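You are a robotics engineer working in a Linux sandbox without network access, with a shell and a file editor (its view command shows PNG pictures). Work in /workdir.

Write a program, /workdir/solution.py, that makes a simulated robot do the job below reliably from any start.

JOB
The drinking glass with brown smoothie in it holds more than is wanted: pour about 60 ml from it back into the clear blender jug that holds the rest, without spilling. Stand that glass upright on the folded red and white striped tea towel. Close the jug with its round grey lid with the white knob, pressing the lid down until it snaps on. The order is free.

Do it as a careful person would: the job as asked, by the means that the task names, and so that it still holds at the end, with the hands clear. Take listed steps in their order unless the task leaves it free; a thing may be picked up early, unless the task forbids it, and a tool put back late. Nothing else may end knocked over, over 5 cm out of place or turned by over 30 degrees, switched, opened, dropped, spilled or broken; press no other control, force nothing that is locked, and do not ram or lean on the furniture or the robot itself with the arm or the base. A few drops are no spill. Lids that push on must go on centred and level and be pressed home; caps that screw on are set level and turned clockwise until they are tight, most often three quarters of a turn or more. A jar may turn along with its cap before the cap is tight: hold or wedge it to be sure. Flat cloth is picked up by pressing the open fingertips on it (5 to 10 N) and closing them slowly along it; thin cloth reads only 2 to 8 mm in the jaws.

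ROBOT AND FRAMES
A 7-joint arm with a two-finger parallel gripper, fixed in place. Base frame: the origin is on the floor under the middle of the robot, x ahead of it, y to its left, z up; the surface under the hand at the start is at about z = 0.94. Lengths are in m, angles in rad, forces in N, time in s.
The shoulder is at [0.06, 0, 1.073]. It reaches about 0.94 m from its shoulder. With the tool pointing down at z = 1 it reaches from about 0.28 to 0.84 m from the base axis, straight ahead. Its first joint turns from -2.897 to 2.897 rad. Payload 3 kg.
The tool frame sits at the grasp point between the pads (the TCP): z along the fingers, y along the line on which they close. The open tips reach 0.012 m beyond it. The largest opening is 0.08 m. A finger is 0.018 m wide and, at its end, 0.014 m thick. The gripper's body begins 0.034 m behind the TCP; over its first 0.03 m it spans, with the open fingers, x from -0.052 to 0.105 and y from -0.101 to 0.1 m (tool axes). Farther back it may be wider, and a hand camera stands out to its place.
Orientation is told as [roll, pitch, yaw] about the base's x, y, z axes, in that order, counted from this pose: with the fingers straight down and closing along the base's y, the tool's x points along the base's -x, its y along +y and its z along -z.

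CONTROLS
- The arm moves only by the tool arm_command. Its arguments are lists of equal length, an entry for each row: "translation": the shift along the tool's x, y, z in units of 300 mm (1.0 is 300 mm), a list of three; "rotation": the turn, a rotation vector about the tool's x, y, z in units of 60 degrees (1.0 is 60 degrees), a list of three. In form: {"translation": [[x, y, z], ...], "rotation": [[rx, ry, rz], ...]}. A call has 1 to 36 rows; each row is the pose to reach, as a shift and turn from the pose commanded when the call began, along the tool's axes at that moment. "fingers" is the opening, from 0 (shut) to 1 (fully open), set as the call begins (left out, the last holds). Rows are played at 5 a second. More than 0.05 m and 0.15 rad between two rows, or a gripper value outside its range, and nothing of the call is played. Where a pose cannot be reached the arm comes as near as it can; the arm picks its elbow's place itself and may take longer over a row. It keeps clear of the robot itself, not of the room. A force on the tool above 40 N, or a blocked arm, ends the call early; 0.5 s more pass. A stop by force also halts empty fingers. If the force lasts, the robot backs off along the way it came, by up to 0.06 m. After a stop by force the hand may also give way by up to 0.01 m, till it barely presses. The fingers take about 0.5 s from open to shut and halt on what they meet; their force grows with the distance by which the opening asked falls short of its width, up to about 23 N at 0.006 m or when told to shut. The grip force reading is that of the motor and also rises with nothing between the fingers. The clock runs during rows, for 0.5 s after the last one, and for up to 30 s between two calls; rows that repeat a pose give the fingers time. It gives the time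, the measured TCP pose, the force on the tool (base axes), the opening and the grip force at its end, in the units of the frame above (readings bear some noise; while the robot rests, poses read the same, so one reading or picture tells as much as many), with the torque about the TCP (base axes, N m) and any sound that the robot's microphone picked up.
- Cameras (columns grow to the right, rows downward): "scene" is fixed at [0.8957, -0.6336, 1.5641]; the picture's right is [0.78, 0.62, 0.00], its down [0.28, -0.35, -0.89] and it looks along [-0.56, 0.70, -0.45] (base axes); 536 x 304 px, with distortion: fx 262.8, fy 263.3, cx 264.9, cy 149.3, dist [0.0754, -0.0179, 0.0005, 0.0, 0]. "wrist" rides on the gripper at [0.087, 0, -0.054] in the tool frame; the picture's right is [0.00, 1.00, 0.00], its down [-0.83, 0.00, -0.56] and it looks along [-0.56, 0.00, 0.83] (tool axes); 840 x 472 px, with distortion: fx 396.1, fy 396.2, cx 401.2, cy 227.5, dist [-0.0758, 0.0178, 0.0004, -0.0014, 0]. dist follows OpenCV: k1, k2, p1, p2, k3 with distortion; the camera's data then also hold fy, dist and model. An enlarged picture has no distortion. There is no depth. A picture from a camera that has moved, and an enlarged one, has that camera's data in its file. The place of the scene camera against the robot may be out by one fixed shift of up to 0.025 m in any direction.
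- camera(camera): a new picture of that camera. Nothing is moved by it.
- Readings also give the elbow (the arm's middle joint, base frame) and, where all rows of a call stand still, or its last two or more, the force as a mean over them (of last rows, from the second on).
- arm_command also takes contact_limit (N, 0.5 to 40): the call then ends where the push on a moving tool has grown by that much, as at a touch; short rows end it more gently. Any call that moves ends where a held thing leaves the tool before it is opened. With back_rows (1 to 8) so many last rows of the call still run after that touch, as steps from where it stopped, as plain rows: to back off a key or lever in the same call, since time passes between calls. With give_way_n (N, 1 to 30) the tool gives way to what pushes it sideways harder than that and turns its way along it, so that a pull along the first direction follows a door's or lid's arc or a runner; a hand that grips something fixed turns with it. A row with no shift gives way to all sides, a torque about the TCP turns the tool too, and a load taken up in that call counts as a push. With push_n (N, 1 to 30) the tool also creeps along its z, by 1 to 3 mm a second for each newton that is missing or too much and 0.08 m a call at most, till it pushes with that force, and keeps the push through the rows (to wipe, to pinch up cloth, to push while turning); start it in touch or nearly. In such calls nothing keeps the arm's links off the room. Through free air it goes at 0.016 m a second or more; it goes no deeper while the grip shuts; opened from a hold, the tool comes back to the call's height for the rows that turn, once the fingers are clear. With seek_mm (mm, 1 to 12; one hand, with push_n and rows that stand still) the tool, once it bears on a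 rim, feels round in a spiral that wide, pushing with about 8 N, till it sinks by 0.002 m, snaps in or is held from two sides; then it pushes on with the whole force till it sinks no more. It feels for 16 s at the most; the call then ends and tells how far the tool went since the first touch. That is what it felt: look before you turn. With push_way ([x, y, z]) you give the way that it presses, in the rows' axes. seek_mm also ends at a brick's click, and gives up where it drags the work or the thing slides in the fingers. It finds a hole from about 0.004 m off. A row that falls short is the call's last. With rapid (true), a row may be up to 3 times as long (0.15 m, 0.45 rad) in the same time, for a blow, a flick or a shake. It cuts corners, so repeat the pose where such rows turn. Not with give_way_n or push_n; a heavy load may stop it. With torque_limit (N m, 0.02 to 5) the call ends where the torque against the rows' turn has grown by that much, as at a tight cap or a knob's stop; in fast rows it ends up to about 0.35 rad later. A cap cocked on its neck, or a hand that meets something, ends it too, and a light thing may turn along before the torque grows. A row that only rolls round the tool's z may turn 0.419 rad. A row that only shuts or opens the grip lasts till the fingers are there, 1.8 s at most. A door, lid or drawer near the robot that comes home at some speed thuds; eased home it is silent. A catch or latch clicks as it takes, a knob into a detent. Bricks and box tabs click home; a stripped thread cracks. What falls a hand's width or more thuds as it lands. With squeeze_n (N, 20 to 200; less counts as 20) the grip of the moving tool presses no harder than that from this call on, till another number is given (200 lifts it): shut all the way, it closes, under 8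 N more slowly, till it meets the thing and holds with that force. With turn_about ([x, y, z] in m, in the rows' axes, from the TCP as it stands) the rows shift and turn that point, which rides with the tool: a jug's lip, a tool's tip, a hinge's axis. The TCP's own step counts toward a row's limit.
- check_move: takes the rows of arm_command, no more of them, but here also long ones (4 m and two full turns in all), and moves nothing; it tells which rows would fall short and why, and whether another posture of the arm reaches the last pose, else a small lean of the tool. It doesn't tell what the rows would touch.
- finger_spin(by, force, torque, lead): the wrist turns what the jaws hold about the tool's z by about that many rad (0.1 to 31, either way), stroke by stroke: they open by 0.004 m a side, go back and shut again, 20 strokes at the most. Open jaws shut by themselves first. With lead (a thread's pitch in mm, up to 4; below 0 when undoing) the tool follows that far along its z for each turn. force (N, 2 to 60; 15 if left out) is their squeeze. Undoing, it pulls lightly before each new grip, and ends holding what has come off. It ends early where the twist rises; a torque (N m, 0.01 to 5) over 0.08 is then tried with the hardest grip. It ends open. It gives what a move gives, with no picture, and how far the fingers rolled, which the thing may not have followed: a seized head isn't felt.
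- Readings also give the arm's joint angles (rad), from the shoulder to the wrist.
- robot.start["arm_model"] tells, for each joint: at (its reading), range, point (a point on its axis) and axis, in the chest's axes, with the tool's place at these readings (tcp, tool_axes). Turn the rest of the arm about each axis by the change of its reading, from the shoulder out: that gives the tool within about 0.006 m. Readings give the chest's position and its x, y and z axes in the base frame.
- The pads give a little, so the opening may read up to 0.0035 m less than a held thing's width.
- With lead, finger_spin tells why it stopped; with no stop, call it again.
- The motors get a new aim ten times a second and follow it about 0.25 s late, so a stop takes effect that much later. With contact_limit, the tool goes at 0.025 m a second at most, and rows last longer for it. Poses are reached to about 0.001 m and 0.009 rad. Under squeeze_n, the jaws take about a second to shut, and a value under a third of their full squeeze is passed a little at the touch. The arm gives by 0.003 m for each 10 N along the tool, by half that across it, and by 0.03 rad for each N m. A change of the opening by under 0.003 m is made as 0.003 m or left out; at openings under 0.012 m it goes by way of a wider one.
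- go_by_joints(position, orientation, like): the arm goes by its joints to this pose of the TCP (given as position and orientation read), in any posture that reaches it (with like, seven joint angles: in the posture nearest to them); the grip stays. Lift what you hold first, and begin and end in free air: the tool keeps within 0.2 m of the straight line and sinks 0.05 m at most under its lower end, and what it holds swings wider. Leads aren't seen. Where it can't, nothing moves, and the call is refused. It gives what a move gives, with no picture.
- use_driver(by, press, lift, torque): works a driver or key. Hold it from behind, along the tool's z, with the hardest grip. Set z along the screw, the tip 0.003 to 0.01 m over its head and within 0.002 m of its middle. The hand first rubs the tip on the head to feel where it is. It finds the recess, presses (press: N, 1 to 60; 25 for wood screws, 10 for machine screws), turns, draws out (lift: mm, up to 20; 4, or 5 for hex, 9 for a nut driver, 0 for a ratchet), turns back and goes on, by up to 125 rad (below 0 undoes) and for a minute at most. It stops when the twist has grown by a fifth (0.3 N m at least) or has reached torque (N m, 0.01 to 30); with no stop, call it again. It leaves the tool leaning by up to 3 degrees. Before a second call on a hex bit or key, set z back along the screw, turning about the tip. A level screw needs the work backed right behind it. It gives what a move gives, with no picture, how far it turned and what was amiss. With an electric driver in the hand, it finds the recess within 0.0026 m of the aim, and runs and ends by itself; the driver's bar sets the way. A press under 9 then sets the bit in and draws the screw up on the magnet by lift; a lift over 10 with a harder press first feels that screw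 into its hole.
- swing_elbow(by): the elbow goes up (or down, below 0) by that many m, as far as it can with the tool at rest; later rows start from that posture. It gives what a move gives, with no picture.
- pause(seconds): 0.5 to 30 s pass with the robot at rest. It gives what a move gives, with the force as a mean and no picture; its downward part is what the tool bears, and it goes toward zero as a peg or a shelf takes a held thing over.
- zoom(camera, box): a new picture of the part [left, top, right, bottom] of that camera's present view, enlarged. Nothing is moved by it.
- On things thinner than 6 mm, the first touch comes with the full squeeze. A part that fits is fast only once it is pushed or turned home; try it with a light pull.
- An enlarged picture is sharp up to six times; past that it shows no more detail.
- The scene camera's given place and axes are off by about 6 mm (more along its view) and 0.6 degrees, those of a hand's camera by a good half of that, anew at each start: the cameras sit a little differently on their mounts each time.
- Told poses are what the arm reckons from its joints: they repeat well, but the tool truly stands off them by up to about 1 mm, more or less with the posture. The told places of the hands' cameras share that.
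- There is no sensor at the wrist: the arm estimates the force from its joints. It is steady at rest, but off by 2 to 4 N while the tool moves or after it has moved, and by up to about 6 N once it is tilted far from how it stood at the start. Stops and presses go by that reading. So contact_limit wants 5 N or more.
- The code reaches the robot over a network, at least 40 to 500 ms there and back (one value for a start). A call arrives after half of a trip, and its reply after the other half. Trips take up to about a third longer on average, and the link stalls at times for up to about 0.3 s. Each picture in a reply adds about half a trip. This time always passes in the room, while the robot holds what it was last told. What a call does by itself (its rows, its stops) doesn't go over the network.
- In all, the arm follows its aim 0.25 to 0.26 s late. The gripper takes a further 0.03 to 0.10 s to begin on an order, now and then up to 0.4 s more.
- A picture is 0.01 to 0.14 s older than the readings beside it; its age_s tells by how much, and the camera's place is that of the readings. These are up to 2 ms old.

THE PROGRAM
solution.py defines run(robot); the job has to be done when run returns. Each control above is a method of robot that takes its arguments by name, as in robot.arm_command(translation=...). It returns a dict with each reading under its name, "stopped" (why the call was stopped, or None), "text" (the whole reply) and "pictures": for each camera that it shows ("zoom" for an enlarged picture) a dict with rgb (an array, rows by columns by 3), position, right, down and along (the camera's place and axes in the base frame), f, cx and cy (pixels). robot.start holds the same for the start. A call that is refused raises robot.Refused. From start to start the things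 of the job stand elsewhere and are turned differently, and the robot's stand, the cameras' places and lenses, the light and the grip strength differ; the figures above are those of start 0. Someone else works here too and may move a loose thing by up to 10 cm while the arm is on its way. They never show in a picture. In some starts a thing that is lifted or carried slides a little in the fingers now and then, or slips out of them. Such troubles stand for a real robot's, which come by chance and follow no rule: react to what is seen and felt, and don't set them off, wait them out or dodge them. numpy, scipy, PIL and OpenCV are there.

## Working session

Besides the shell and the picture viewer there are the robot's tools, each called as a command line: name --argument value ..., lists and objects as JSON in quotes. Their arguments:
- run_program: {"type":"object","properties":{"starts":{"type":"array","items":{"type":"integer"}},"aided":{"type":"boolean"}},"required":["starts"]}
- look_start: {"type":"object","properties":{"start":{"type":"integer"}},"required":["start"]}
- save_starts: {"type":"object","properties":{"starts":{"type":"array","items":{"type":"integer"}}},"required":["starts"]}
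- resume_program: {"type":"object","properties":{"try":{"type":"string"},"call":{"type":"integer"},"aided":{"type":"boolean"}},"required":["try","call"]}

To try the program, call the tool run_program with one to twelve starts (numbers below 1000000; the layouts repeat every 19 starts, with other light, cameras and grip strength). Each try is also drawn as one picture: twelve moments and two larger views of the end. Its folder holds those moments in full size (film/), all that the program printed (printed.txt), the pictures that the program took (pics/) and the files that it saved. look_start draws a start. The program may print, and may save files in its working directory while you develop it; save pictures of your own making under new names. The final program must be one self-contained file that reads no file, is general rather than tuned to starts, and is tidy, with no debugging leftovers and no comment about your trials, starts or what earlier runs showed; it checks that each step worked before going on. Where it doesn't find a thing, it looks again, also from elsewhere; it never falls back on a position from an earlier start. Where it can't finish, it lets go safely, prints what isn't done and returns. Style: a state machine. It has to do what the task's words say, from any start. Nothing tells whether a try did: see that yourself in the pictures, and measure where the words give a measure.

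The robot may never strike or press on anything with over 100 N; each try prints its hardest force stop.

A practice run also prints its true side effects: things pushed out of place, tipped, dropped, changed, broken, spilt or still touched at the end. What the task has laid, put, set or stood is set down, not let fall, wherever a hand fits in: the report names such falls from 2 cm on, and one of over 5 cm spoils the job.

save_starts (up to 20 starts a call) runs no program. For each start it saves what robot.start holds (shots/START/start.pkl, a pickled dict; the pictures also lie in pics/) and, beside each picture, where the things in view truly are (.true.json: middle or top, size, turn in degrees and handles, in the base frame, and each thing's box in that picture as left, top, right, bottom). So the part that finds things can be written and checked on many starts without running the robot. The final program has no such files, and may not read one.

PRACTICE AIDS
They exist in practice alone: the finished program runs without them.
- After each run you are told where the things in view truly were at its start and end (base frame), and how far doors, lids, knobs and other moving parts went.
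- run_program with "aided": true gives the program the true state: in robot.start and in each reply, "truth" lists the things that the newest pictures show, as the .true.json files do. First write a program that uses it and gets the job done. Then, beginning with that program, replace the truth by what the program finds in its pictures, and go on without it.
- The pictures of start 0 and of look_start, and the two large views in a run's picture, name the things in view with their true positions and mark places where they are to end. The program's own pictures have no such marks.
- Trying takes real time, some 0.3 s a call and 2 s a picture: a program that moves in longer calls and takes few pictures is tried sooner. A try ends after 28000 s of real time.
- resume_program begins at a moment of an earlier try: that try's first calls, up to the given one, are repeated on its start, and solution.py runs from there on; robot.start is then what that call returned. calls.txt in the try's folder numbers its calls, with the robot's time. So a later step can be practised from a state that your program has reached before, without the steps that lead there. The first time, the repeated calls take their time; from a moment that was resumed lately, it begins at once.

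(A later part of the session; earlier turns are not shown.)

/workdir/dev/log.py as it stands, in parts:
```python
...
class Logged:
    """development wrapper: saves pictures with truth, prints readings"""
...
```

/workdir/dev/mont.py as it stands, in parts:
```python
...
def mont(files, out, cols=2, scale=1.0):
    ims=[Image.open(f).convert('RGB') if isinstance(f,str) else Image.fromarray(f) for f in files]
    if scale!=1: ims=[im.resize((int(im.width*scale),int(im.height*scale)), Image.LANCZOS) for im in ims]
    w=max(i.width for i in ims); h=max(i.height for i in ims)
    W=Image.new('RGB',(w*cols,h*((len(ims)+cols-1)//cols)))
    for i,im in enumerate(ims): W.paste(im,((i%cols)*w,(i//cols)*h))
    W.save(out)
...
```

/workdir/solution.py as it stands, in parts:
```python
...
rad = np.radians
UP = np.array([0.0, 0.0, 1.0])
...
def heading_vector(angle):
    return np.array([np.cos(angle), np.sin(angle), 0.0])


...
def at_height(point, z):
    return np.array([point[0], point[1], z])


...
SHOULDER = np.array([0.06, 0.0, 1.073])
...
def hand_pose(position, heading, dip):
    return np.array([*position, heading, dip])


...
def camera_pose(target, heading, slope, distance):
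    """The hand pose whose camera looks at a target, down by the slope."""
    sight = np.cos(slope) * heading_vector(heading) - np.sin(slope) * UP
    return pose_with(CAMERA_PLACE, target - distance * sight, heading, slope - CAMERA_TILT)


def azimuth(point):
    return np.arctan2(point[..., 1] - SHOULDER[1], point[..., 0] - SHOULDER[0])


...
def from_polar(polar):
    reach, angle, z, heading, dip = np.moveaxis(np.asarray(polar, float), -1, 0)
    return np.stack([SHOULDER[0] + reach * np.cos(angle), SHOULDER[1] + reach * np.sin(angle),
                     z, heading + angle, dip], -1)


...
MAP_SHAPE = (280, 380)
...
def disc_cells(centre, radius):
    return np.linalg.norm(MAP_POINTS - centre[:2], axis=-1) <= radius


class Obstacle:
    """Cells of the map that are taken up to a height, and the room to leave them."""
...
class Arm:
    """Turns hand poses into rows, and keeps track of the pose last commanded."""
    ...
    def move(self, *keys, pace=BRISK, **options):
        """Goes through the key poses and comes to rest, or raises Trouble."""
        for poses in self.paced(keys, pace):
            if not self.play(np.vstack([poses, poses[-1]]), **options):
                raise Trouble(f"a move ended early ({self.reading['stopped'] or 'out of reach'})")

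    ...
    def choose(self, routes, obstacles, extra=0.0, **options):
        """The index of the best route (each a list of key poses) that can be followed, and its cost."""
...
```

```bash
cd /workdir && cat src/30_plan.py src/40_arm.py dev/log.py dev/collect.py dev/mont.py
```

```text
# ---------------------------------------------------------------- obstacles and routes

CELL = 0.005
MAP_CORNER = np.array([-0.25, -0.95])
MAP_SHAPE = (280, 380)
MAP_POINTS = MAP_CORNER + CELL * np.moveaxis(np.indices(MAP_SHAPE), 0, -1)
OUT_OF_REACH = 1000.0
COLLISION = 100.0


def disc_cells(centre, radius):
    return np.linalg.norm(MAP_POINTS - centre[:2], axis=-1) <= radius


class Obstacle:
    """Cells of the map that are taken up to a height, and the room to leave them."""

    def __init__(self, cells, height, margin, weight=1.0, hand_only=False):
        self.distance = ndimage.distance_transform_edt(~cells) * CELL if cells.any() else np.ones(MAP_SHAPE)
        self.top, self.margin, self.weight, self.hand_only = WORKTOP_Z + height, margin, weight, hand_only

    def cost(self, cells, heights, radii):
        gap = np.hypot(self.distance[cells], np.maximum(heights - self.top, 0.0)) - radii
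        if self.hand_only:
            gap = gap[:, :-len(WRIST_BALLS) - len(UPPER_ARM_BALLS)]
        gap = gap.min(1)
        near = np.maximum(1 - gap / self.margin, 0.0)
        return self.weight * (10 * near ** 2 + COLLISION * (gap < 0))


def route_costs(joints, routes, obstacles, held=NOTHING_HELD, aimed_at=None, last_legs=0):
    """Plays a batch of routes (route, key pose, pose) on the arm's model and rates them.

    The obstacle aimed_at counts on all but the last legs.
    """
    count, keys = routes.shape[:2]
    joints = np.tile(joints, (count, 1))
    crowding, strain, travel = np.zeros((3, count))
    failed = np.zeros(count, bool)
    for leg in range(keys - 1):
        alive = np.flatnonzero(~failed)
        if not len(alive):
            break
        start, end = routes[alive, leg], routes[alive, leg + 1]
        steps = int(np.ceil(effort(start, end, 0.025, 0.1).max())) + 1
        present = obstacles + ([aimed_at] if aimed_at and leg < keys - 1 - last_legs else [])
        q = joints[alive]
        for poses in between(start, end, np.arange(1, steps + 1) / steps).transpose(1, 0, 2):
            before, q = q, follow(q, poses)
            links = Links(q)
            miss = links.miss(poses)
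            failed[alive] |= (np.abs(miss[:, :3]).max(1) > 0.002) | (np.abs(miss[:, 3:]).max(1) > 0.01)
            centres, radii = links.balls(held)
            index = np.clip(np.rint((centres[..., :2] - MAP_CORNER) / CELL), 0, np.array(MAP_SHAPE) - 1).astype(int)
            cells, heights = (index[..., 0], index[..., 1]), centres[..., 2]
            cost = sum(obstacle.cost(cells, heights, radii) for obstacle in present)
            lowest = (heights - radii)[:, -len(WRIST_BALLS) - len(UPPER_ARM_BALLS):].min(1) - WORKTOP_Z
            cost = cost + 10 * np.maximum(1 - lowest / 0.04, 0) ** 2 + COLLISION * (lowest < 0.005)
            crowding[alive] = np.maximum(crowding[alive], cost)
            slack = np.minimum(q - JOINT_RANGE[:, 0], JOINT_RANGE[:, 1] - q).min(1)
            strain[alive] = np.maximum(strain[alive], 6 * np.maximum(1 - slack / 0.25, 0) ** 2)
            travel[alive] += np.linalg.norm(q - before, axis=1) + 0.02 * cost / steps
        joints[alive] = q
    return crowding + strain + 0.25 * travel + OUT_OF_REACH * failed


# ---------------------------------------------------------------- moving

BRISK = (0.042, 0.125)
CAREFUL = (0.028, 0.08)
SLOW = (0.01, 0.04)
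MOST_ROWS = 36


class Arm:
    """Turns hand poses into rows, and keeps track of the pose last commanded."""

    def __init__(self, robot):
        self.robot = robot
        self.heading = np.pi
        self.note(robot.start, 1.0)

    def note(self, reply, trust):
        """Takes a reading, and draws the commanded pose toward it by the share trust."""
        self.reading = reply
        self.position = np.array(reply["position"], float)
        self.axes = Rotation.from_euler("xyz", reply["orientation"]).as_matrix() @ TOOL_DOWN
        self.joints = np.array(reply["joint angles"], float)
        self.gap = reply["finger_gap"]
        if trust >= 1.0:
            self.aim, self.aim_axes = self.position, self.axes
        else:
            turn = Rotation.from_matrix(self.aim_axes.T @ self.axes).as_rotvec()
            self.aim = self.aim + trust * (self.position - self.aim)
            self.aim_axes = self.aim_axes @ Rotation.from_rotvec(0.5 * trust * turn).as_matrix()
        self.heading += wrap(np.arctan2(self.aim_axes[0, 1], -self.aim_axes[1, 1]) - self.heading)

    @property
    def pose(self):
        return hand_pose(self.aim, self.heading, np.arctan2(-self.aim_axes[2, 2], self.aim_axes[2, 0]))

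    @property
    def force(self):
        return np.array(self.reading.get("mean force", self.reading["force"]), float)

    def rows(self, poses):
        poses = np.asarray(poses)
        turns = Rotation.from_matrix(self.aim_axes.T @ tool_axes(poses[:, 3], poses[:, 4])).as_rotvec()
        return {"translation": ((poses[:, :3] - self.aim) @ self.aim_axes / 0.3).tolist(),
                "rotation": (turns / rad(60)).tolist()}

    def play(self, poses, trust=0.6, **options):
        """One call. Tells whether it ran to its end."""
        reply = self.robot.arm_command(**self.rows(poses), **options)
        self.aim, self.heading = poses[-1][:3], poses[-1][3]
        self.aim_axes = tool_axes(*poses[-1][3:])
        whole = not reply["stopped"] and "out of reach" not in reply["text"]
        self.note(reply, trust if whole else 1.0)
        return whole

    def paced(self, keys, pace):
        """The way through the key poses as calls whose rows start and stop gently."""
        keys = [self.pose, *keys]
        shares = np.linspace(0, 1, 41)
        way = np.vstack([between(a, b, shares) for a, b in zip(keys, keys[1:])])
        covered = np.r_[0, np.cumsum(effort(way[:-1], way[1:], *pace) + 1e-9)]
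        calls = int(np.ceil(covered[-1] / (MOST_ROWS - 4)))
        length = covered[-1] / calls
        speeds = np.r_[0.35, 0.7, np.ones(max(int(np.ceil(length - 2.1)), 0)), 0.7, 0.35]
        marks = np.cumsum(speeds) / speeds.sum()
        return [np.column_stack([np.interp((call + marks) * length, covered, column) for column in way.T])
                for call in range(calls)]

    def move(self, *keys, pace=BRISK, **options):
        """Goes through the key poses and comes to rest, or raises Trouble."""
        for poses in self.paced(keys, pace):
            if not self.play(np.vstack([poses, poses[-1]]), **options):
                raise Trouble(f"a move ended early ({self.reading['stopped'] or 'out of reach'})")

    def settle(self, pose):
        """Takes out what is left between the measured pose and the one wanted."""
        for _ in range(2):
            if np.linalg.norm(self.position - pose[:3]) < 0.0008:
                break
            self.aim = self.position
            self.play([pose] * 2)

    def touch(self, pose, limit):
        """Creeps toward a pose. Tells whether it met something on the way."""
        steps = int(np.ceil(effort(self.pose, pose, 0.003, 0.02)))
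        steps = int(np.clip(steps, 1, MOST_ROWS))
        return not self.play(between(self.pose, pose, np.arange(1, steps + 1) / steps), contact_limit=limit)

    def stay(self, seconds, trust=0.0, **options):
        rows = [[0.0, 0.0, 0.0]] * max(int(round(seconds * 5)), 1)
        self.note(self.robot.arm_command(translation=rows, rotation=rows, **options), trust)

    def can_follow(self, keys):
        """The robot's own word on whether all of a route is in reach."""
        keys = [self.pose, *keys]
        parts = MOST_ROWS // (len(keys) - 1)
        shares = np.arange(1, parts + 1) / parts
        way = np.vstack([between(a, b, shares) for a, b in zip(keys, keys[1:])])
        try:
            return "every row is in reach" in self.robot.check_move(**self.rows(way))["text"]
        except self.robot.Refused:
            return True

    def choose(self, routes, obstacles, extra=0.0, **options):
        """The index of the best route (each a list of key poses) that can be followed, and its cost."""
        routes = np.array([[self.pose, *route] for route in routes])
        costs = route_costs(self.joints, routes, obstacles, **options) + extra
        for index in np.argsort(costs)[:8]:
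            if costs[index] < OUT_OF_REACH and self.can_follow(routes[index, 1:]):
                return int(index), float(costs[index])
        return None, np.inf


import pickle as _pickle
class Logged:
    """development wrapper: saves pictures with truth, prints readings"""
    def __init__(s, robot):
        s._r = robot; s.start = robot.start; s.Refused = robot.Refused; s.n = 0; s.last = robot.start; s.tag = 'start'
        s.save(robot.start)
    def save(s, rep):
        d = {k: v for k, v in rep.items() if k != 'pictures'}
        d['pictures'] = {}
        for c, p in rep['pictures'].items():
            p = dict(p); p['png'] = cv2.imencode('.png', p.pop('rgb'))[1]; d['pictures'][c] = p
        d['reading'] = {k: v for k, v in s.last.items() if k not in ('pictures', 'text')}
        _pickle.dump(d, open(f'{s.n:03d}_{s.tag}.pkl', 'wb')); s.n += 1
    def __getattr__(s, name):
        f = getattr(s._r, name)
        def call(**kw):
            rep = f(**kw)
            if 'position' in rep:
                s.last = rep
                s.log(f"{name} n={len(kw.get('translation', []))} { {k: v for k, v in kw.items() if k not in ('translation', 'rotation')} } t={rep['t']} p={rep['position']} F={rep['force']} gap={rep['finger_gap']} q={rep['joint angles']} {rep['stopped'] or ''} {rep.get('heard', '')}" + ''.join(' | ' + l for l in rep['text'].split('\n') if 'reach' in l))
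            elif name == 'check_move' and 'every row' not in rep['text']: s.log('check_move ' + rep['text'])
            if rep.get('pictures'): s.save(rep); s.log(f'picture {s.n-1} {s.tag}')
            if 'truth' in rep: s.truth = rep['truth']
            return rep
        return call
    def log(s, text):
        with open('trace.txt', 'a') as f: f.write(text + '\n')
def thing(robot, name):
    return next(t for t in robot.truth if t['name'] == name)
def run(robot):
    robot = Logged(robot); robot.truth = robot.start['truth']
    a = Arm(robot)
    def shot(tag): robot.tag = tag; return robot.camera(camera='wrist')
    angles = [-40, 0, 35] if azimuth(a.pose) < 0 else [35, 0, -40]
    for az in angles:
        a.move(from_polar([0.40, rad(az), 1.42, np.pi, rad(100)])); shot('survey')
    t = thing(robot, 'blender jug'); j = at_height(t['centre'], 0.94) + 0.023*heading_vector(rad(t['yaw']))
    g = at_height(thing(robot, 'patterned glass')['centre'], 0.94)
    obs = [Obstacle(disc_cells(j, 0.125), 0.245, 0.04), Obstacle(np.ones(MAP_SHAPE, bool), 0.13, 0.03), Obstacle(disc_cells(SHOULDER, 0.15), 0.3, 0.03, hand_only=True)]
    def look(target, opts, tag):
        goals = [camera_pose(target, azimuth(target) + rad(h), rad(s), d) for h, s, d, c in opts]
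        routes = [[g_ if z is None else hand_pose(at_height(g_, max(g_[2], z)), *g_[3:]), g_] for g_ in goals for z in (None, 1.33)]
        i, c = a.choose(routes, obs, extra=np.repeat([o[3] for o in opts], 2))
        print(tag, None if i is None else opts[i//2], c)
        if i is not None: a.move(*routes[i]); shot(tag)
    look(j + 0.14*UP, [(h, s, d, abs(s-90)/10 + (0.31-d)*30) for h in range(20, 170, 20) for s in (80, 90, 100) for d in (0.26, 0.31)], 'jug')
    look(g + 0.05*UP, [(h, s, d, abs(s-85)/8 + abs(h-60)/60) for h in range(20, 110, 15) for s in (55, 65, 75, 85) for d in (0.3, 0.36)], 'glass')
    look(g + 0.05*UP, [(180, s, d, abs(s-120)/8) for s in (110, 120, 130, 140) for d in (0.3, 0.36, 0.42)], 'glass')
    rep = None
    T = at_height(thing(robot, 'folded tea towel')['centre'], 0.94)
    look(T, [(h, s, d, abs(s-80)/8 + abs(h-100)/40) for h in range(60, 170, 20) for s in (70, 80, 90) for d in (0.42,)], 'towel')
    p = robot.start['pictures']
    L = {0:(0.58,-0.28), 9:(0.23,-0.56)}.get(9 if g[1] < -0.5 else 0)
    look(at_height(L, 0.96), [(h, s, d, abs(s-100)/8) for h in (140, 180, 220) for s in (100, 110, 120) for d in (0.3,)], 'lid')
import sys
from PIL import Image
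def mont(files, out, cols=2, scale=1.0):
    ims=[Image.open(f).convert('RGB') if isinstance(f,str) else Image.fromarray(f) for f in files]
    if scale!=1: ims=[im.resize((int(im.width*scale),int(im.height*scale)), Image.LANCZOS) for im in ims]
    w=max(i.width for i in ims); h=max(i.height for i in ims)
    W=Image.new('RGB',(w*cols,h*((len(ims)+cols-1)//cols)))
    for i,im in enumerate(ims): W.paste(im,((i%cols)*w,(i//cols)*h))
    W.save(out)
if __name__=='__main__':
    mont(sys.argv[4:], sys.argv[1], int(sys.argv[2]), float(sys.argv[3]))
```

```bash
cd /workdir && cat > dev/lp.py <<'EOF'
import pickle, glob, sys, cv2, numpy as np
sys.path.insert(0,'/workdir/dev')
from mont import mont
def load(path):
    d = pickle.load(open(path,'rb'))
    for c,p in d['pictures'].items():
        if 'png' in p: p['rgb'] = cv2.imdecode(p.pop('png'), cv2.IMREAD_UNCHANGED)
    return d
def pic(d):
    p = d['pictures']; return p.get('wrist') or p.get('zoom') or p.get('scene')
def files(run, tag='*'): return sorted(glob.glob(f'/workdir/runs/{run}/[0-9][0-9][0-9]_{tag}.pkl'))
if __name__=='__main__':
    fs = files(sys.argv[1]); idx = [int(i) for i in sys.argv[4:]] or range(len(fs))
    mont([pic(load(fs[i]))['rgb'] for i in idx], '/workdir/pics/a.png', int(sys.argv[2]), float(sys.argv[3]))
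EOF
python3 dev/lp.py 007_start0 3 0.8; cat runs/007_start0/printed.txt runs/007_start0/trace.txt
```

```text
jug (100, 90, 0.31, 0.0) 0.41280119277016236
glass (65, 85, 0.36, 0.08333333333333333) 0.2852905991118186
glass (180, 120, 0.3, 0.0) 0.6315876788628678
towel (100, 80, 0.42, 0.0) 0.3923944636679156
lid (140, 100, 0.3, 0.0) 0.2754684670640749
arm_command n=8 {} t=2.3 p=[0.3876, 0.2294, 1.4203] F=[-0.4, -1.0, 0.8] gap=0.0801 q=[0.653, -0.419, -0.028, 1.627, -0.014, 1.756, 0.016]  
picture 1 survey
arm_command n=9 {} t=5.3 p=[0.4596, -0.0001, 1.4196] F=[0.0, 0.2, 1.1] gap=0.0801 q=[0.424, -0.442, -0.269, 1.623, -0.143, 1.772, 0.131]  
picture 2 survey
arm_command n=10 {} t=8.5 p=[0.366, -0.2577, 1.4208] F=[-0.1, -1.1, 0.4] gap=0.0801 q=[0.147, -0.517, -0.503, 1.609, -0.314, 1.813, 0.274]  
picture 3 survey
arm_command n=16 {} t=13.3 p=[0.5723, 0.1699, 1.2957] F=[-1.7, -2.4, -1.8] gap=0.0801 q=[0.356, 0.113, -0.279, 1.395, 0.579, 1.895, 1.192]  
picture 4 jug
arm_command n=13 {} t=17.4 p=[0.6905, -0.204, 1.2518] F=[-3.0, -1.5, -1.7] gap=0.0801 q=[0.038, 0.284, -0.651, 1.41, 0.855, 1.485, 1.569]  
picture 5 glass
arm_command n=20 {} t=23.0 p=[0.6646, -0.1382, 1.1897] F=[0.2, -1.5, -1.1] gap=0.0801 q=[0.204, 0.276, -0.515, 1.426, 0.133, 1.548, -0.08]  
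picture 6 glass
arm_command n=15 {} t=27.5 p=[0.4565, -0.1217, 1.2546] F=[-1.4, -1.9, -1.7] gap=0.0801 q=[0.094, -0.241, -0.614, 1.881, 0.511, 1.892, 1.035]  
picture 7 towel
arm_command n=9 {} t=30.8 p=[0.5821, -0.2849, 1.1703] F=[-2.3, -2.3, -0.3] gap=0.0801 q=[-0.059, 0.452, -0.726, 1.274, 0.485, 1.904, 0.475]  
picture 8 lid
```

View /workdir/pics/a.png

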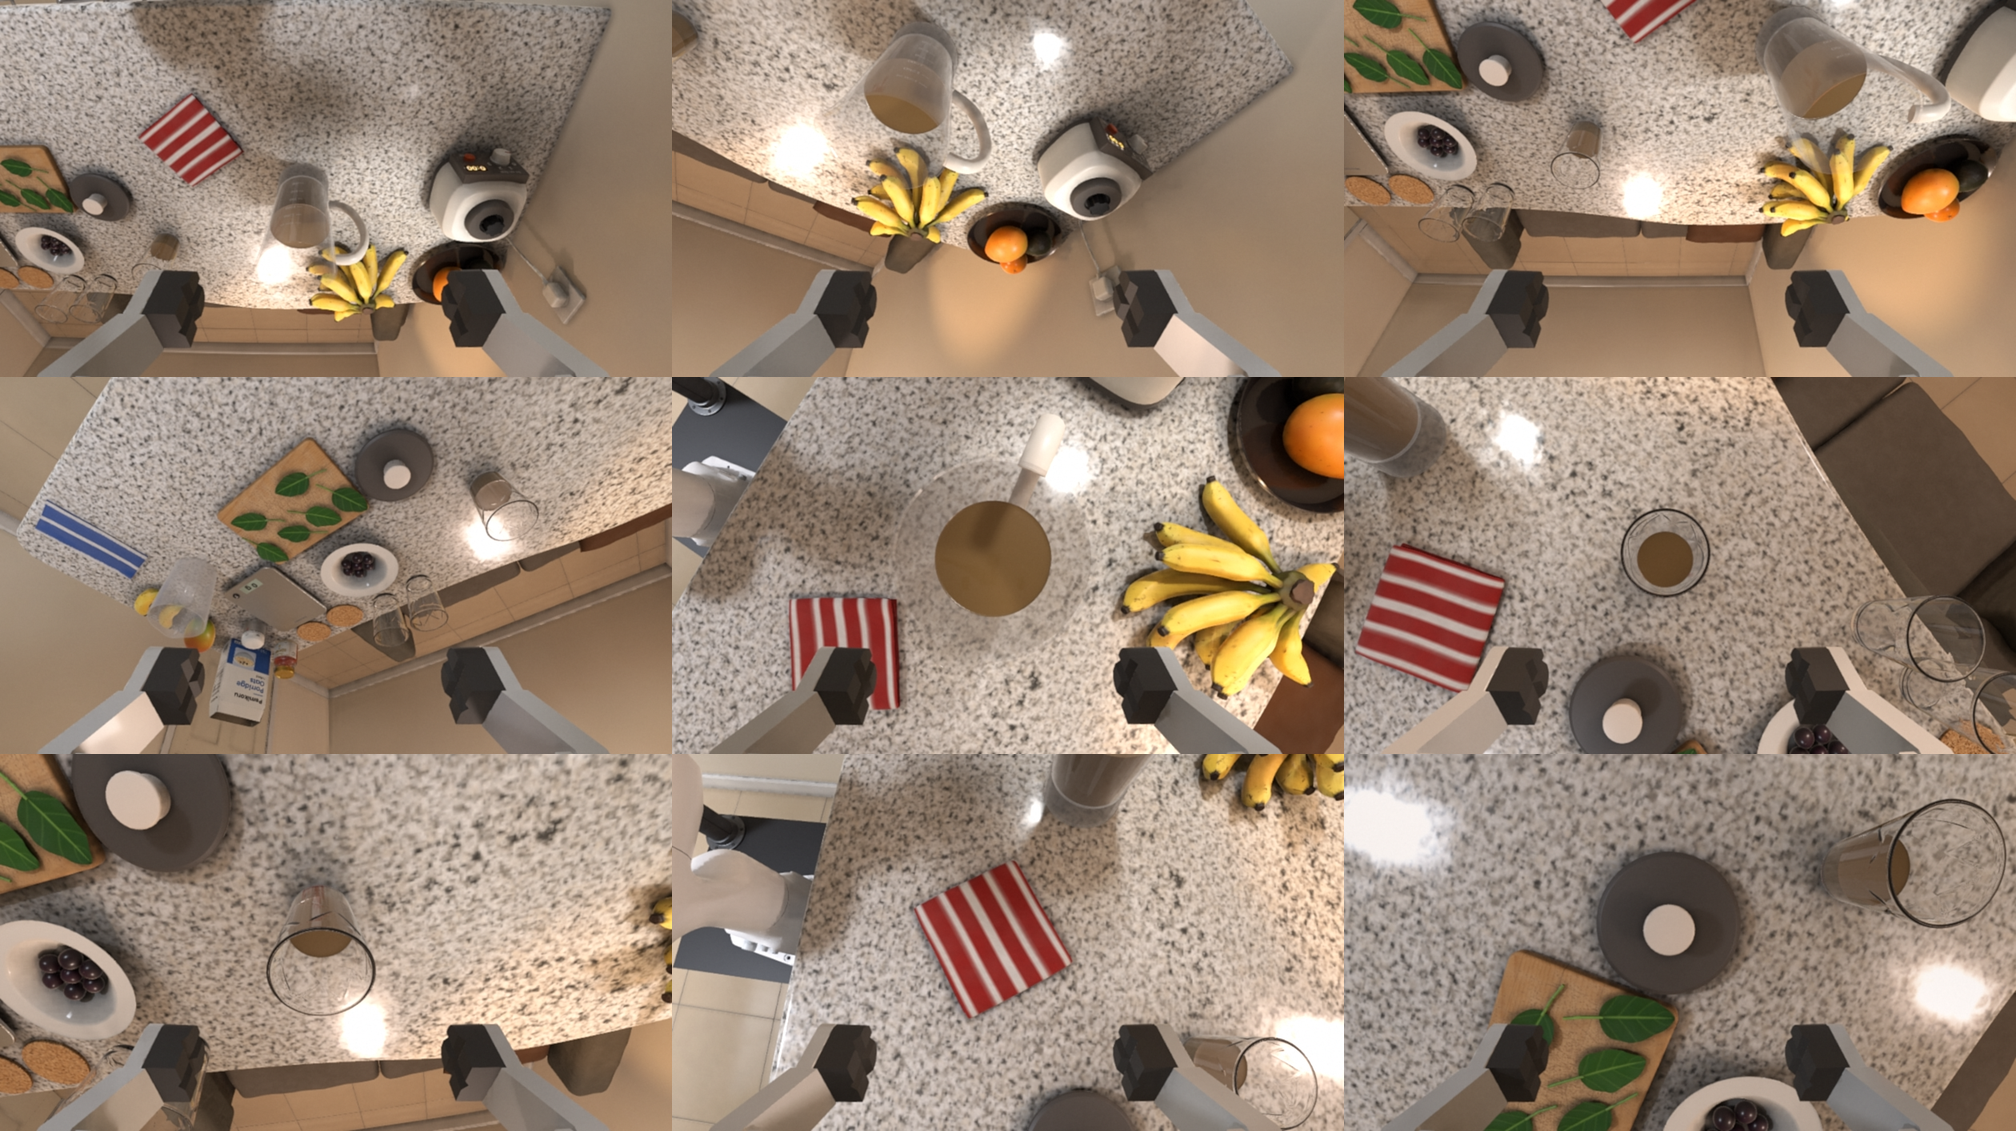

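```bash
cd /workdir && cat dev/pk.py; ls runs/005_start17 | head -50; python3 dev/pk.py 005_start17 3 0.8 4 6 7 8 9 12 16 20 24
```

```text
import pickle, glob, sys, numpy as np
sys.path.insert(0,'/workdir/dev')
from mont import mont
def load(run, i):
    f = glob.glob(f'/workdir/runs/{run}*/{i:03d}_*.pkl')[0]
    return pickle.load(open(f,'rb'))
def pic(run, i):
    return list(load(run,i)['pictures'].values())[0]
if __name__=='__main__':
    mont([pic(sys.argv[1], int(i))['rgb'] for i in sys.argv[4:]], '/workdir/pics/a.png', int(sys.argv[2]), float(sys.argv[3]))
000_shut.pkl
001_lift.pkl
002_wait.pkl
003_lift.pkl
004_carry.pkl
005_over.pkl
006_tilt.pkl
007_tilt.pkl
008_sc.pkl
009_tilt58.pkl
010_sc.pkl
011_tilt58b.pkl
012_tilt61.pkl
013_sc.pkl
014_tilt61b.pkl
015_tilt64.pkl
016_sc.pkl
017_tilt64b.pkl
018_tilt67.pkl
019_sc.pkl
020_tilt67b.pkl
021_tilt70.pkl
022_sc.pkl
023_tilt70b.pkl
024_after.pkl
025_after.pkl
calls.txt
film
film.png
pics
printed.txt
solution.py
```

View /workdir/pics/a.png

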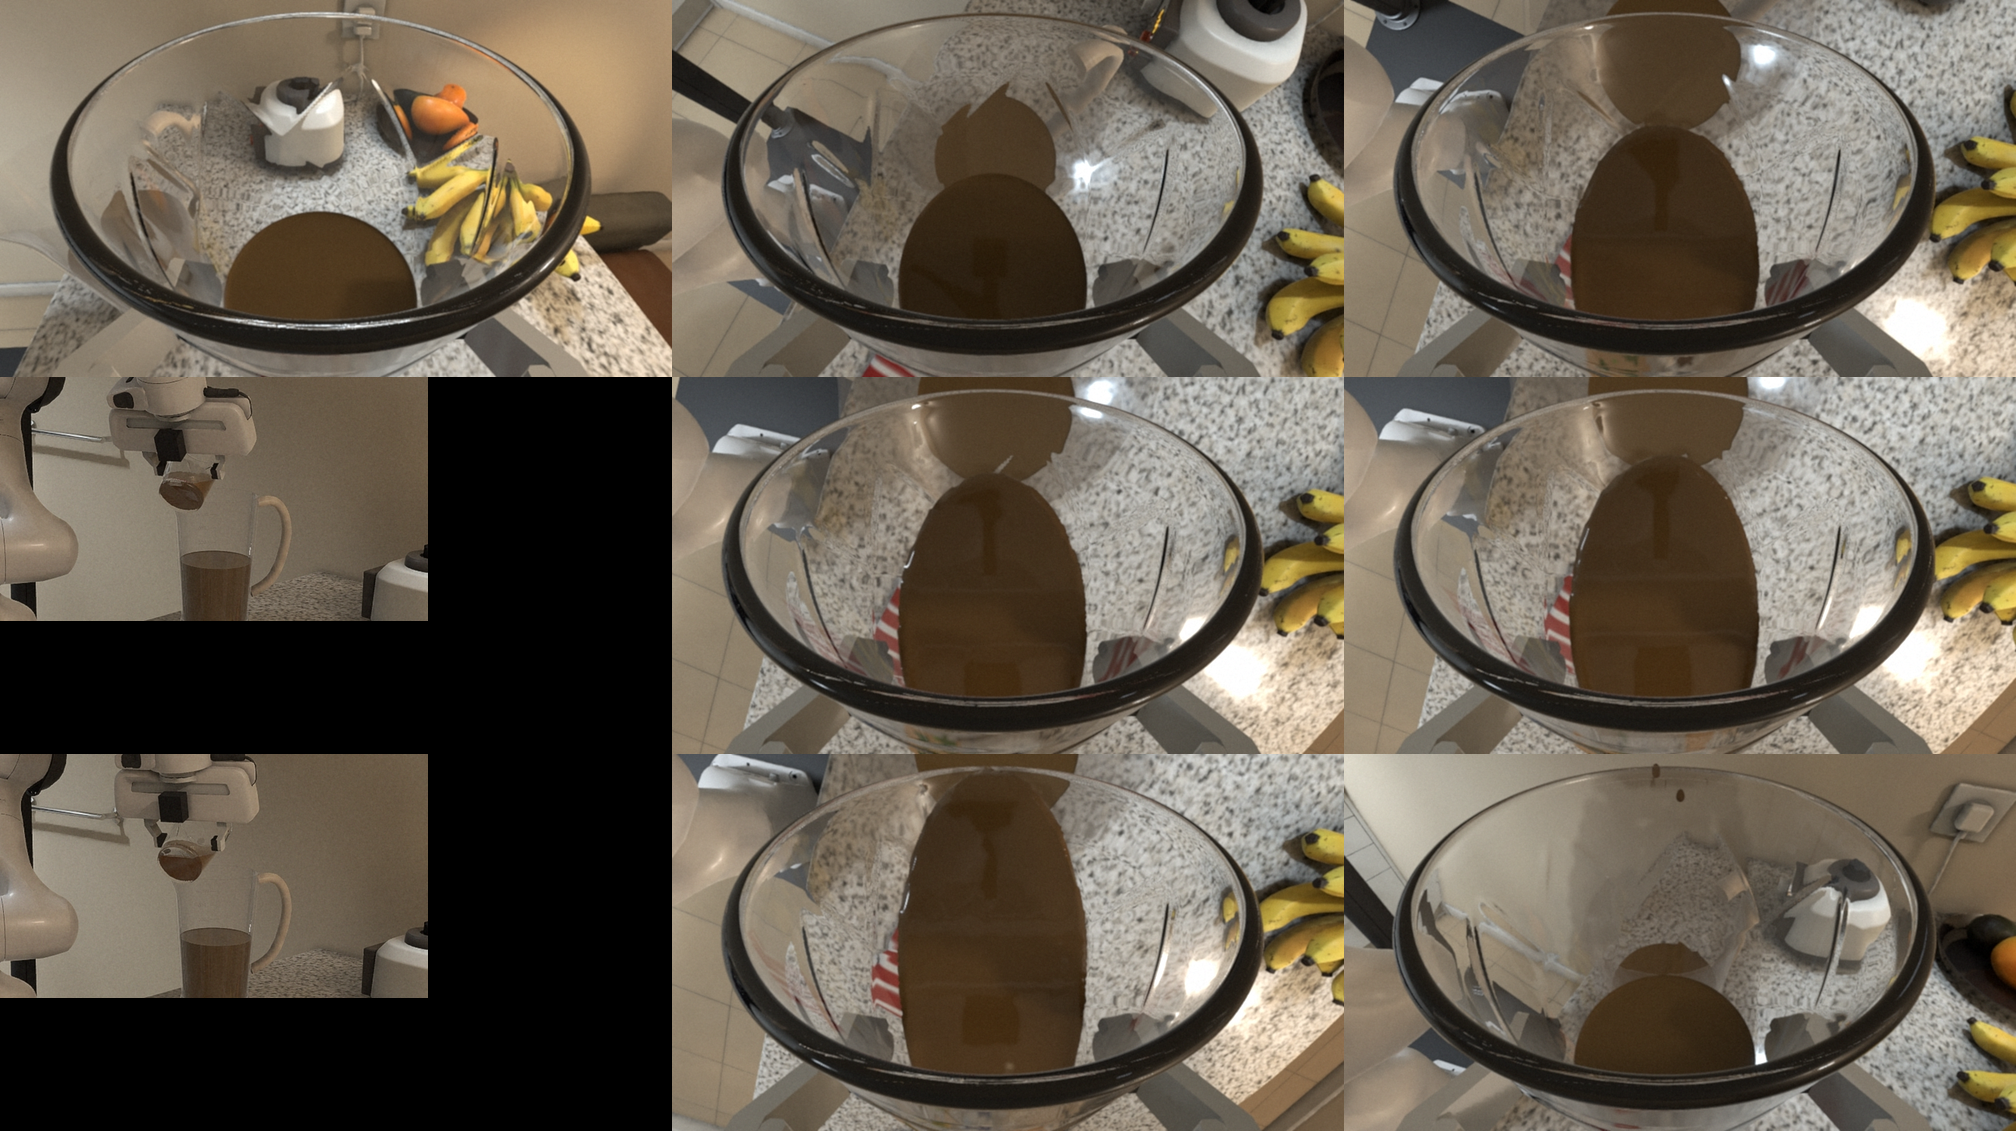

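```bash
cd /workdir && python3 - <<'EOF'
import sys; sys.path.insert(0,'dev')
from lp import *
for r in ('007_start0','007_start9'):
    for f in files(r):
        d=load(f); print(f[-16:], d.get('position'), [t['name'] for t in d.get('truth',[])])
print(d['truth']); print({k:v for k,v in pic(d).items() if k!='rgb'}); print(d.keys(), d['reading'].keys())
import json
for s in range(19):
    d=pickle.load(open(f'shots/{s}/start.pkl','rb')); print(s, d['position'], d['orientation'])
EOF
```

```text
t0/000_start.pkl [0.2325, 0.2425, 1.4736] ['patterned glass', 'blender jug', 'folded tea towel']
0/001_survey.pkl None ['patterned glass', 'blender jug', 'folded tea towel']
0/002_survey.pkl None ['patterned glass', 'blender jug', 'folded tea towel']
0/003_survey.pkl None ['patterned glass', 'blender jug', 'folded tea towel']
art0/004_jug.pkl None ['patterned glass', 'blender jug', 'folded tea towel', 'banana', 'banana', 'banana', 'banana', 'banana', 'banana', 'banana', 'banana crown']
t0/005_glass.pkl None ['patterned glass', 'blender jug', 'folded tea towel', 'blender lid', 'spinach leaf', 'jabuticaba berry', 'spare glass', 'jabuticaba berry', 'jabuticaba berry', 'berry dish', 'spinach leaf', 'jabuticaba berry', 'jabuticaba berry', 'jabuticaba berry', 'spinach leaf', 'wooden board']
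t0/006_glass.pkl None ['patterned glass', 'blender jug', 'folded tea towel', 'blender lid', 'spinach leaf', 'jabuticaba berry', 'spinach leaf', 'jabuticaba berry', 'jabuticaba berry', 'spare glass', 'berry dish', 'jabuticaba berry', 'spinach leaf', 'jabuticaba berry', 'jabuticaba berry', 'jabuticaba berry']
t0/007_towel.pkl None ['patterned glass', 'blender jug', 'folded tea towel', 'blender lid', 'spinach leaf', 'spinach leaf', 'spinach leaf']
art0/008_lid.pkl None ['patterned glass', 'blender jug', 'folded tea towel', 'blender lid', 'spinach leaf', 'spinach leaf', 'spinach leaf', 'wooden board', 'jabuticaba berry', 'jabuticaba berry', 'spinach leaf', 'berry dish', 'jabuticaba berry', 'jabuticaba berry', 'jabuticaba berry', 'jabuticaba berry']
t9/000_start.pkl [0.3156, -0.2622, 1.4346] ['patterned glass', 'blender jug', 'folded tea towel']
9/001_survey.pkl None ['patterned glass', 'blender jug', 'folded tea towel']
9/002_survey.pkl None ['patterned glass', 'blender jug', 'folded tea towel']
9/003_survey.pkl None ['patterned glass', 'blender jug', 'folded tea towel', 'kitchen light dimmer knob']
art9/004_jug.pkl None ['patterned glass', 'blender jug', 'folded tea towel', 'banana', 'banana', 'drive coupling', 'banana', 'banana', 'banana', 'banana crown', 'banana', 'banana', 'blender base', 'banana', 'banana', 'banana']
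t9/005_glass.pkl None ['patterned glass', 'blender jug', 'folded tea towel', 'blender lid', 'jabuticaba berry', 'spare glass', 'berry dish']
t9/006_glass.pkl None ['patterned glass', 'blender jug', 'folded tea towel', 'blender lid', 'spinach leaf', 'spinach leaf', 'jabuticaba berry', 'spinach leaf', 'jabuticaba berry', 'jabuticaba berry', 'banana', 'berry dish', 'spare glass', 'banana', 'jabuticaba berry']
t9/007_towel.pkl None ['patterned glass', 'blender jug', 'folded tea towel']
art9/008_lid.pkl None ['patterned glass', 'blender jug', 'folded tea towel', 'blender lid', 'spinach leaf', 'spinach leaf', 'spinach leaf', 'wooden board', 'jabuticaba berry', 'spinach leaf', 'berry dish']
[{'name': 'patterned glass', 'centre': [0.421, -0.564, 0.997], 'size': [0.084, 0.083, 0.114], 'yaw': 20.0, 'tilt': 0, 'foot_top_z': [0.94, 1.054]}, {'name': 'blender jug', 'centre': [0.675, -0.154, 1.063], 'size': [0.205, 0.132, 0.245], 'yaw': -42.0, 'tilt': 0, 'foot_top_z': [0.94, 1.185], 'handles': [[0.607, -0.093, 1.117]]}, {'name': 'folded tea towel', 'centre': [0.272, -0.148, 0.948], 'size': [0.158, 0.164, 0.017], 'yaw': 53.0, 'tilt': 0, 'foot_top_z': [0.939, 0.957]}, {'name': 'blender lid', 'centre': [0.219, -0.601, 0.964], 'size': [0.138, 0.138, 0.049], 'yaw': -135.0, 'tilt': 0, 'foot_top_z': [0.94, 0.989]}, {'name': 'spinach leaf', 'centre': [0.137, -0.666, 0.959], 'size': [0.112, 0.049, 0.008], 'yaw': -24.0, 'tilt': 1, 'foot_top_z': [0.954, 0.965]}, {'name': 'spinach leaf', 'centre': [0.089, -0.713, 0.959], 'size': [0.108, 0.05, 0.008], 'yaw': -7.0, 'tilt': 6, 'foot_top_z': [0.951, 0.967]}, {'name': 'spinach leaf', 'centre': [0.057, -0.64, 0.96], 'size': [0.105, 0.044, 0.009], 'yaw': -146.0, 'tilt': 1, 'foot_top_z': [0.954, 0.965]}, {'name': 'wooden board', 'centre': [0.045, -0.712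, 0.948], 'size': [0.25, 0.18, 0.016], 'yaw': -135.0, 'tilt': 0, 'foot_top_z': [0.94, 0.956]}, {'name': 'jabuticaba berry', 'centre': [0.215, -0.821, 0.957], 'size': [0.024, 0.024, 0.023], 'yaw': 53.0, 'tilt': 10, 'foot_top_z': [0.943, 0.971]}, {'name': 'spinach leaf', 'centre': [0.068, -0.758, 0.96], 'size': [0.103, 0.043, 0.009], 'yaw': -173.0, 'tilt': 2, 'foot_top_z': [0.954, 0.966]}, {'name': 'berry dish', 'centre': [0.198, -0.841, 0.96], 'size': [0.17, 0.167, 0.04], 'yaw': -135.0, 'tilt': 0, 'foot_top_z': [0.94, 0.98]}]
{'position': array([ 0.2497, -0.5124,  1.2543]), 'right': array([ 0.9205, -0.3908,  0.0021]), 'down': array([-0.3857, -0.9073,  0.1681]), 'along': array([-0.0637, -0.1556, -0.9858]), 'f': 396.1, 'cx': 401.2, 'cy': 227.5, 'fy': 396.2, 'dist': array([-0.0758,  0.0178,  0.0004, -0.0014,  0.    ]), 'model': 'radial', 'age_s': 0.038}
dict_keys(['stopped', 'text', 'taken', 'truth', 'pictures', 'reading']) dict_keys(['stopped', 't', 'position', 'orientation', 'force', 'ft_torque', 'finger_gap', 'grasp_force', 'joint angles', 'elbow', "joints allow a turn about the tool's z of", 'chest position', 'chest axes', 'truth'])
0 [0.2325, 0.2425, 1.4736] [0.0, 0.0, 0.0]
1 [0.4838, 0.0384, 1.396] [0.0, 0.0, 0.0]
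2 [0.3195, -0.1024, 1.4595] [0.0, 0.0, 0.0]
3 [0.2617, -0.2104, 1.4778] [0.0, -0.002, -0.002]
4 [0.4623, 0.1947, 1.3955] [-0.002, 0.002, 0.0]
5 [0.4083, 0.0436, 1.4509] [0.0, -0.002, 0.0]
6 [0.2776, 0.3029, 1.4292] [-0.002, -0.001, 0.0]
7 [0.3503, -0.1537, 1.4263] [0.0, 0.002, 0.0]
8 [0.2317, 0.2438, 1.4624] [0.0, 0.0, 0.005]
9 [0.3156, -0.2622, 1.4346] [0.0, 0.0, 0.0]
10 [0.3247, -0.2999, 1.3963] [0.0, 0.0, 0.0]
11 [0.4289, 0.0127, 1.3964] [0.0, 0.0, 0.001]
12 [0.3694, -0.1966, 1.4484] [0.0, 0.0, 0.0]
13 [0.3221, 0.0953, 1.5024] [0.0, 0.0, 0.002]
14 [0.409, 0.0443, 1.4304] [0.0, -0.002, 0.002]
15 [0.1949, 0.2736, 1.4817] [0.0, -0.002, 0.0]
16 [0.3583, -0.237, 1.4414] [0.0, 0.0, 0.0]
17 [0.3331, -0.0438, 1.4927] [0.0, 0.0, 0.0]
18 [0.3508, 0.1442, 1.4317] [-0.002, -0.004, -0.002]
```

```bash
cd /workdir && cat > dev/collect.py <<'EOF'
def thing(robot, name):
    return next((t for t in robot.truth if t['name'] == name), None)
def run(robot):
    robot = Logged(robot); robot.truth = robot.start['truth']
    a = Arm(robot)
    seen = {}
    def shot(tag):
        robot.tag = tag; r = robot.camera(camera='wrist')
        for t in robot.truth: seen[t['name']] = t
    angles = [-42, 0, 42] if azimuth(a.pose) < 0 else [42, 0, -42]
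    for az in angles:
        a.move(from_polar([0.34, rad(az), 1.44, np.pi, rad(80)])); shot('survey')
    t = seen['blender jug']; j = at_height(t['centre'], 0.94) + 0.023*heading_vector(rad(t['yaw']))
    g = at_height(seen['patterned glass']['centre'], 0.94)
    obs = [Obstacle(disc_cells(j, 0.125), 0.245, 0.04), Obstacle(np.ones(MAP_SHAPE, bool), 0.13, 0.03), Obstacle(disc_cells(SHOULDER, 0.15), 0.3, 0.03, hand_only=True)]
    def look(target, opts, tag):
        goals = [camera_pose(target, azimuth(target) + rad(h), rad(s), d) for h, s, d, c in opts]
        routes = [[g_ if z is None else hand_pose(at_height(g_, max(g_[2], z)), *g_[3:]), g_] for g_ in goals for z in (None, 1.33)]
        i, c = a.choose(routes, obs, extra=np.repeat([o[3] for o in opts], 2))
        print(tag, None if i is None else opts[i//2], round(c, 2))
        if i is not None: a.move(*routes[i]); shot(tag)
    look(j + 0.14*UP, [(h, s, d, abs(s-90)/10 + (0.31-d)*30) for h in range(20, 170, 20) for s in (80, 90, 100) for d in (0.26, 0.31)], 'jug')
    look(g + 0.05*UP, [(h, s, d, abs(s-85)/8 + abs(h-60)/60) for h in range(20, 110, 15) for s in (55, 65, 75, 85) for d in (0.3, 0.36)], 'glass')
    if 'blender lid' in seen:
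        L = at_height(seen['blender lid']['centre'], 0.94)
        for hh in (0.24, 0.11):
            opts = list(range(100, 270, 20))
            routes = [[hand_pose(L + 0.3*UP, azimuth(L) + rad(h), rad(90)), hand_pose(L + hh*UP, azimuth(L) + rad(h), rad(90))][(hh < 0.2):] for h in opts]
            i, c = a.choose(routes, obs[:1] + [Obstacle(disc_cells(g, 0.045), 0.114, 0.03)])
            print('lid', opts[i], round(c, 2)); a.move(*routes[i]); shot('lid')
EOF
cat src/10* src/20* src/30* src/40* dev/log.py dev/collect.py > solution.py
```

```text
(no output)
```

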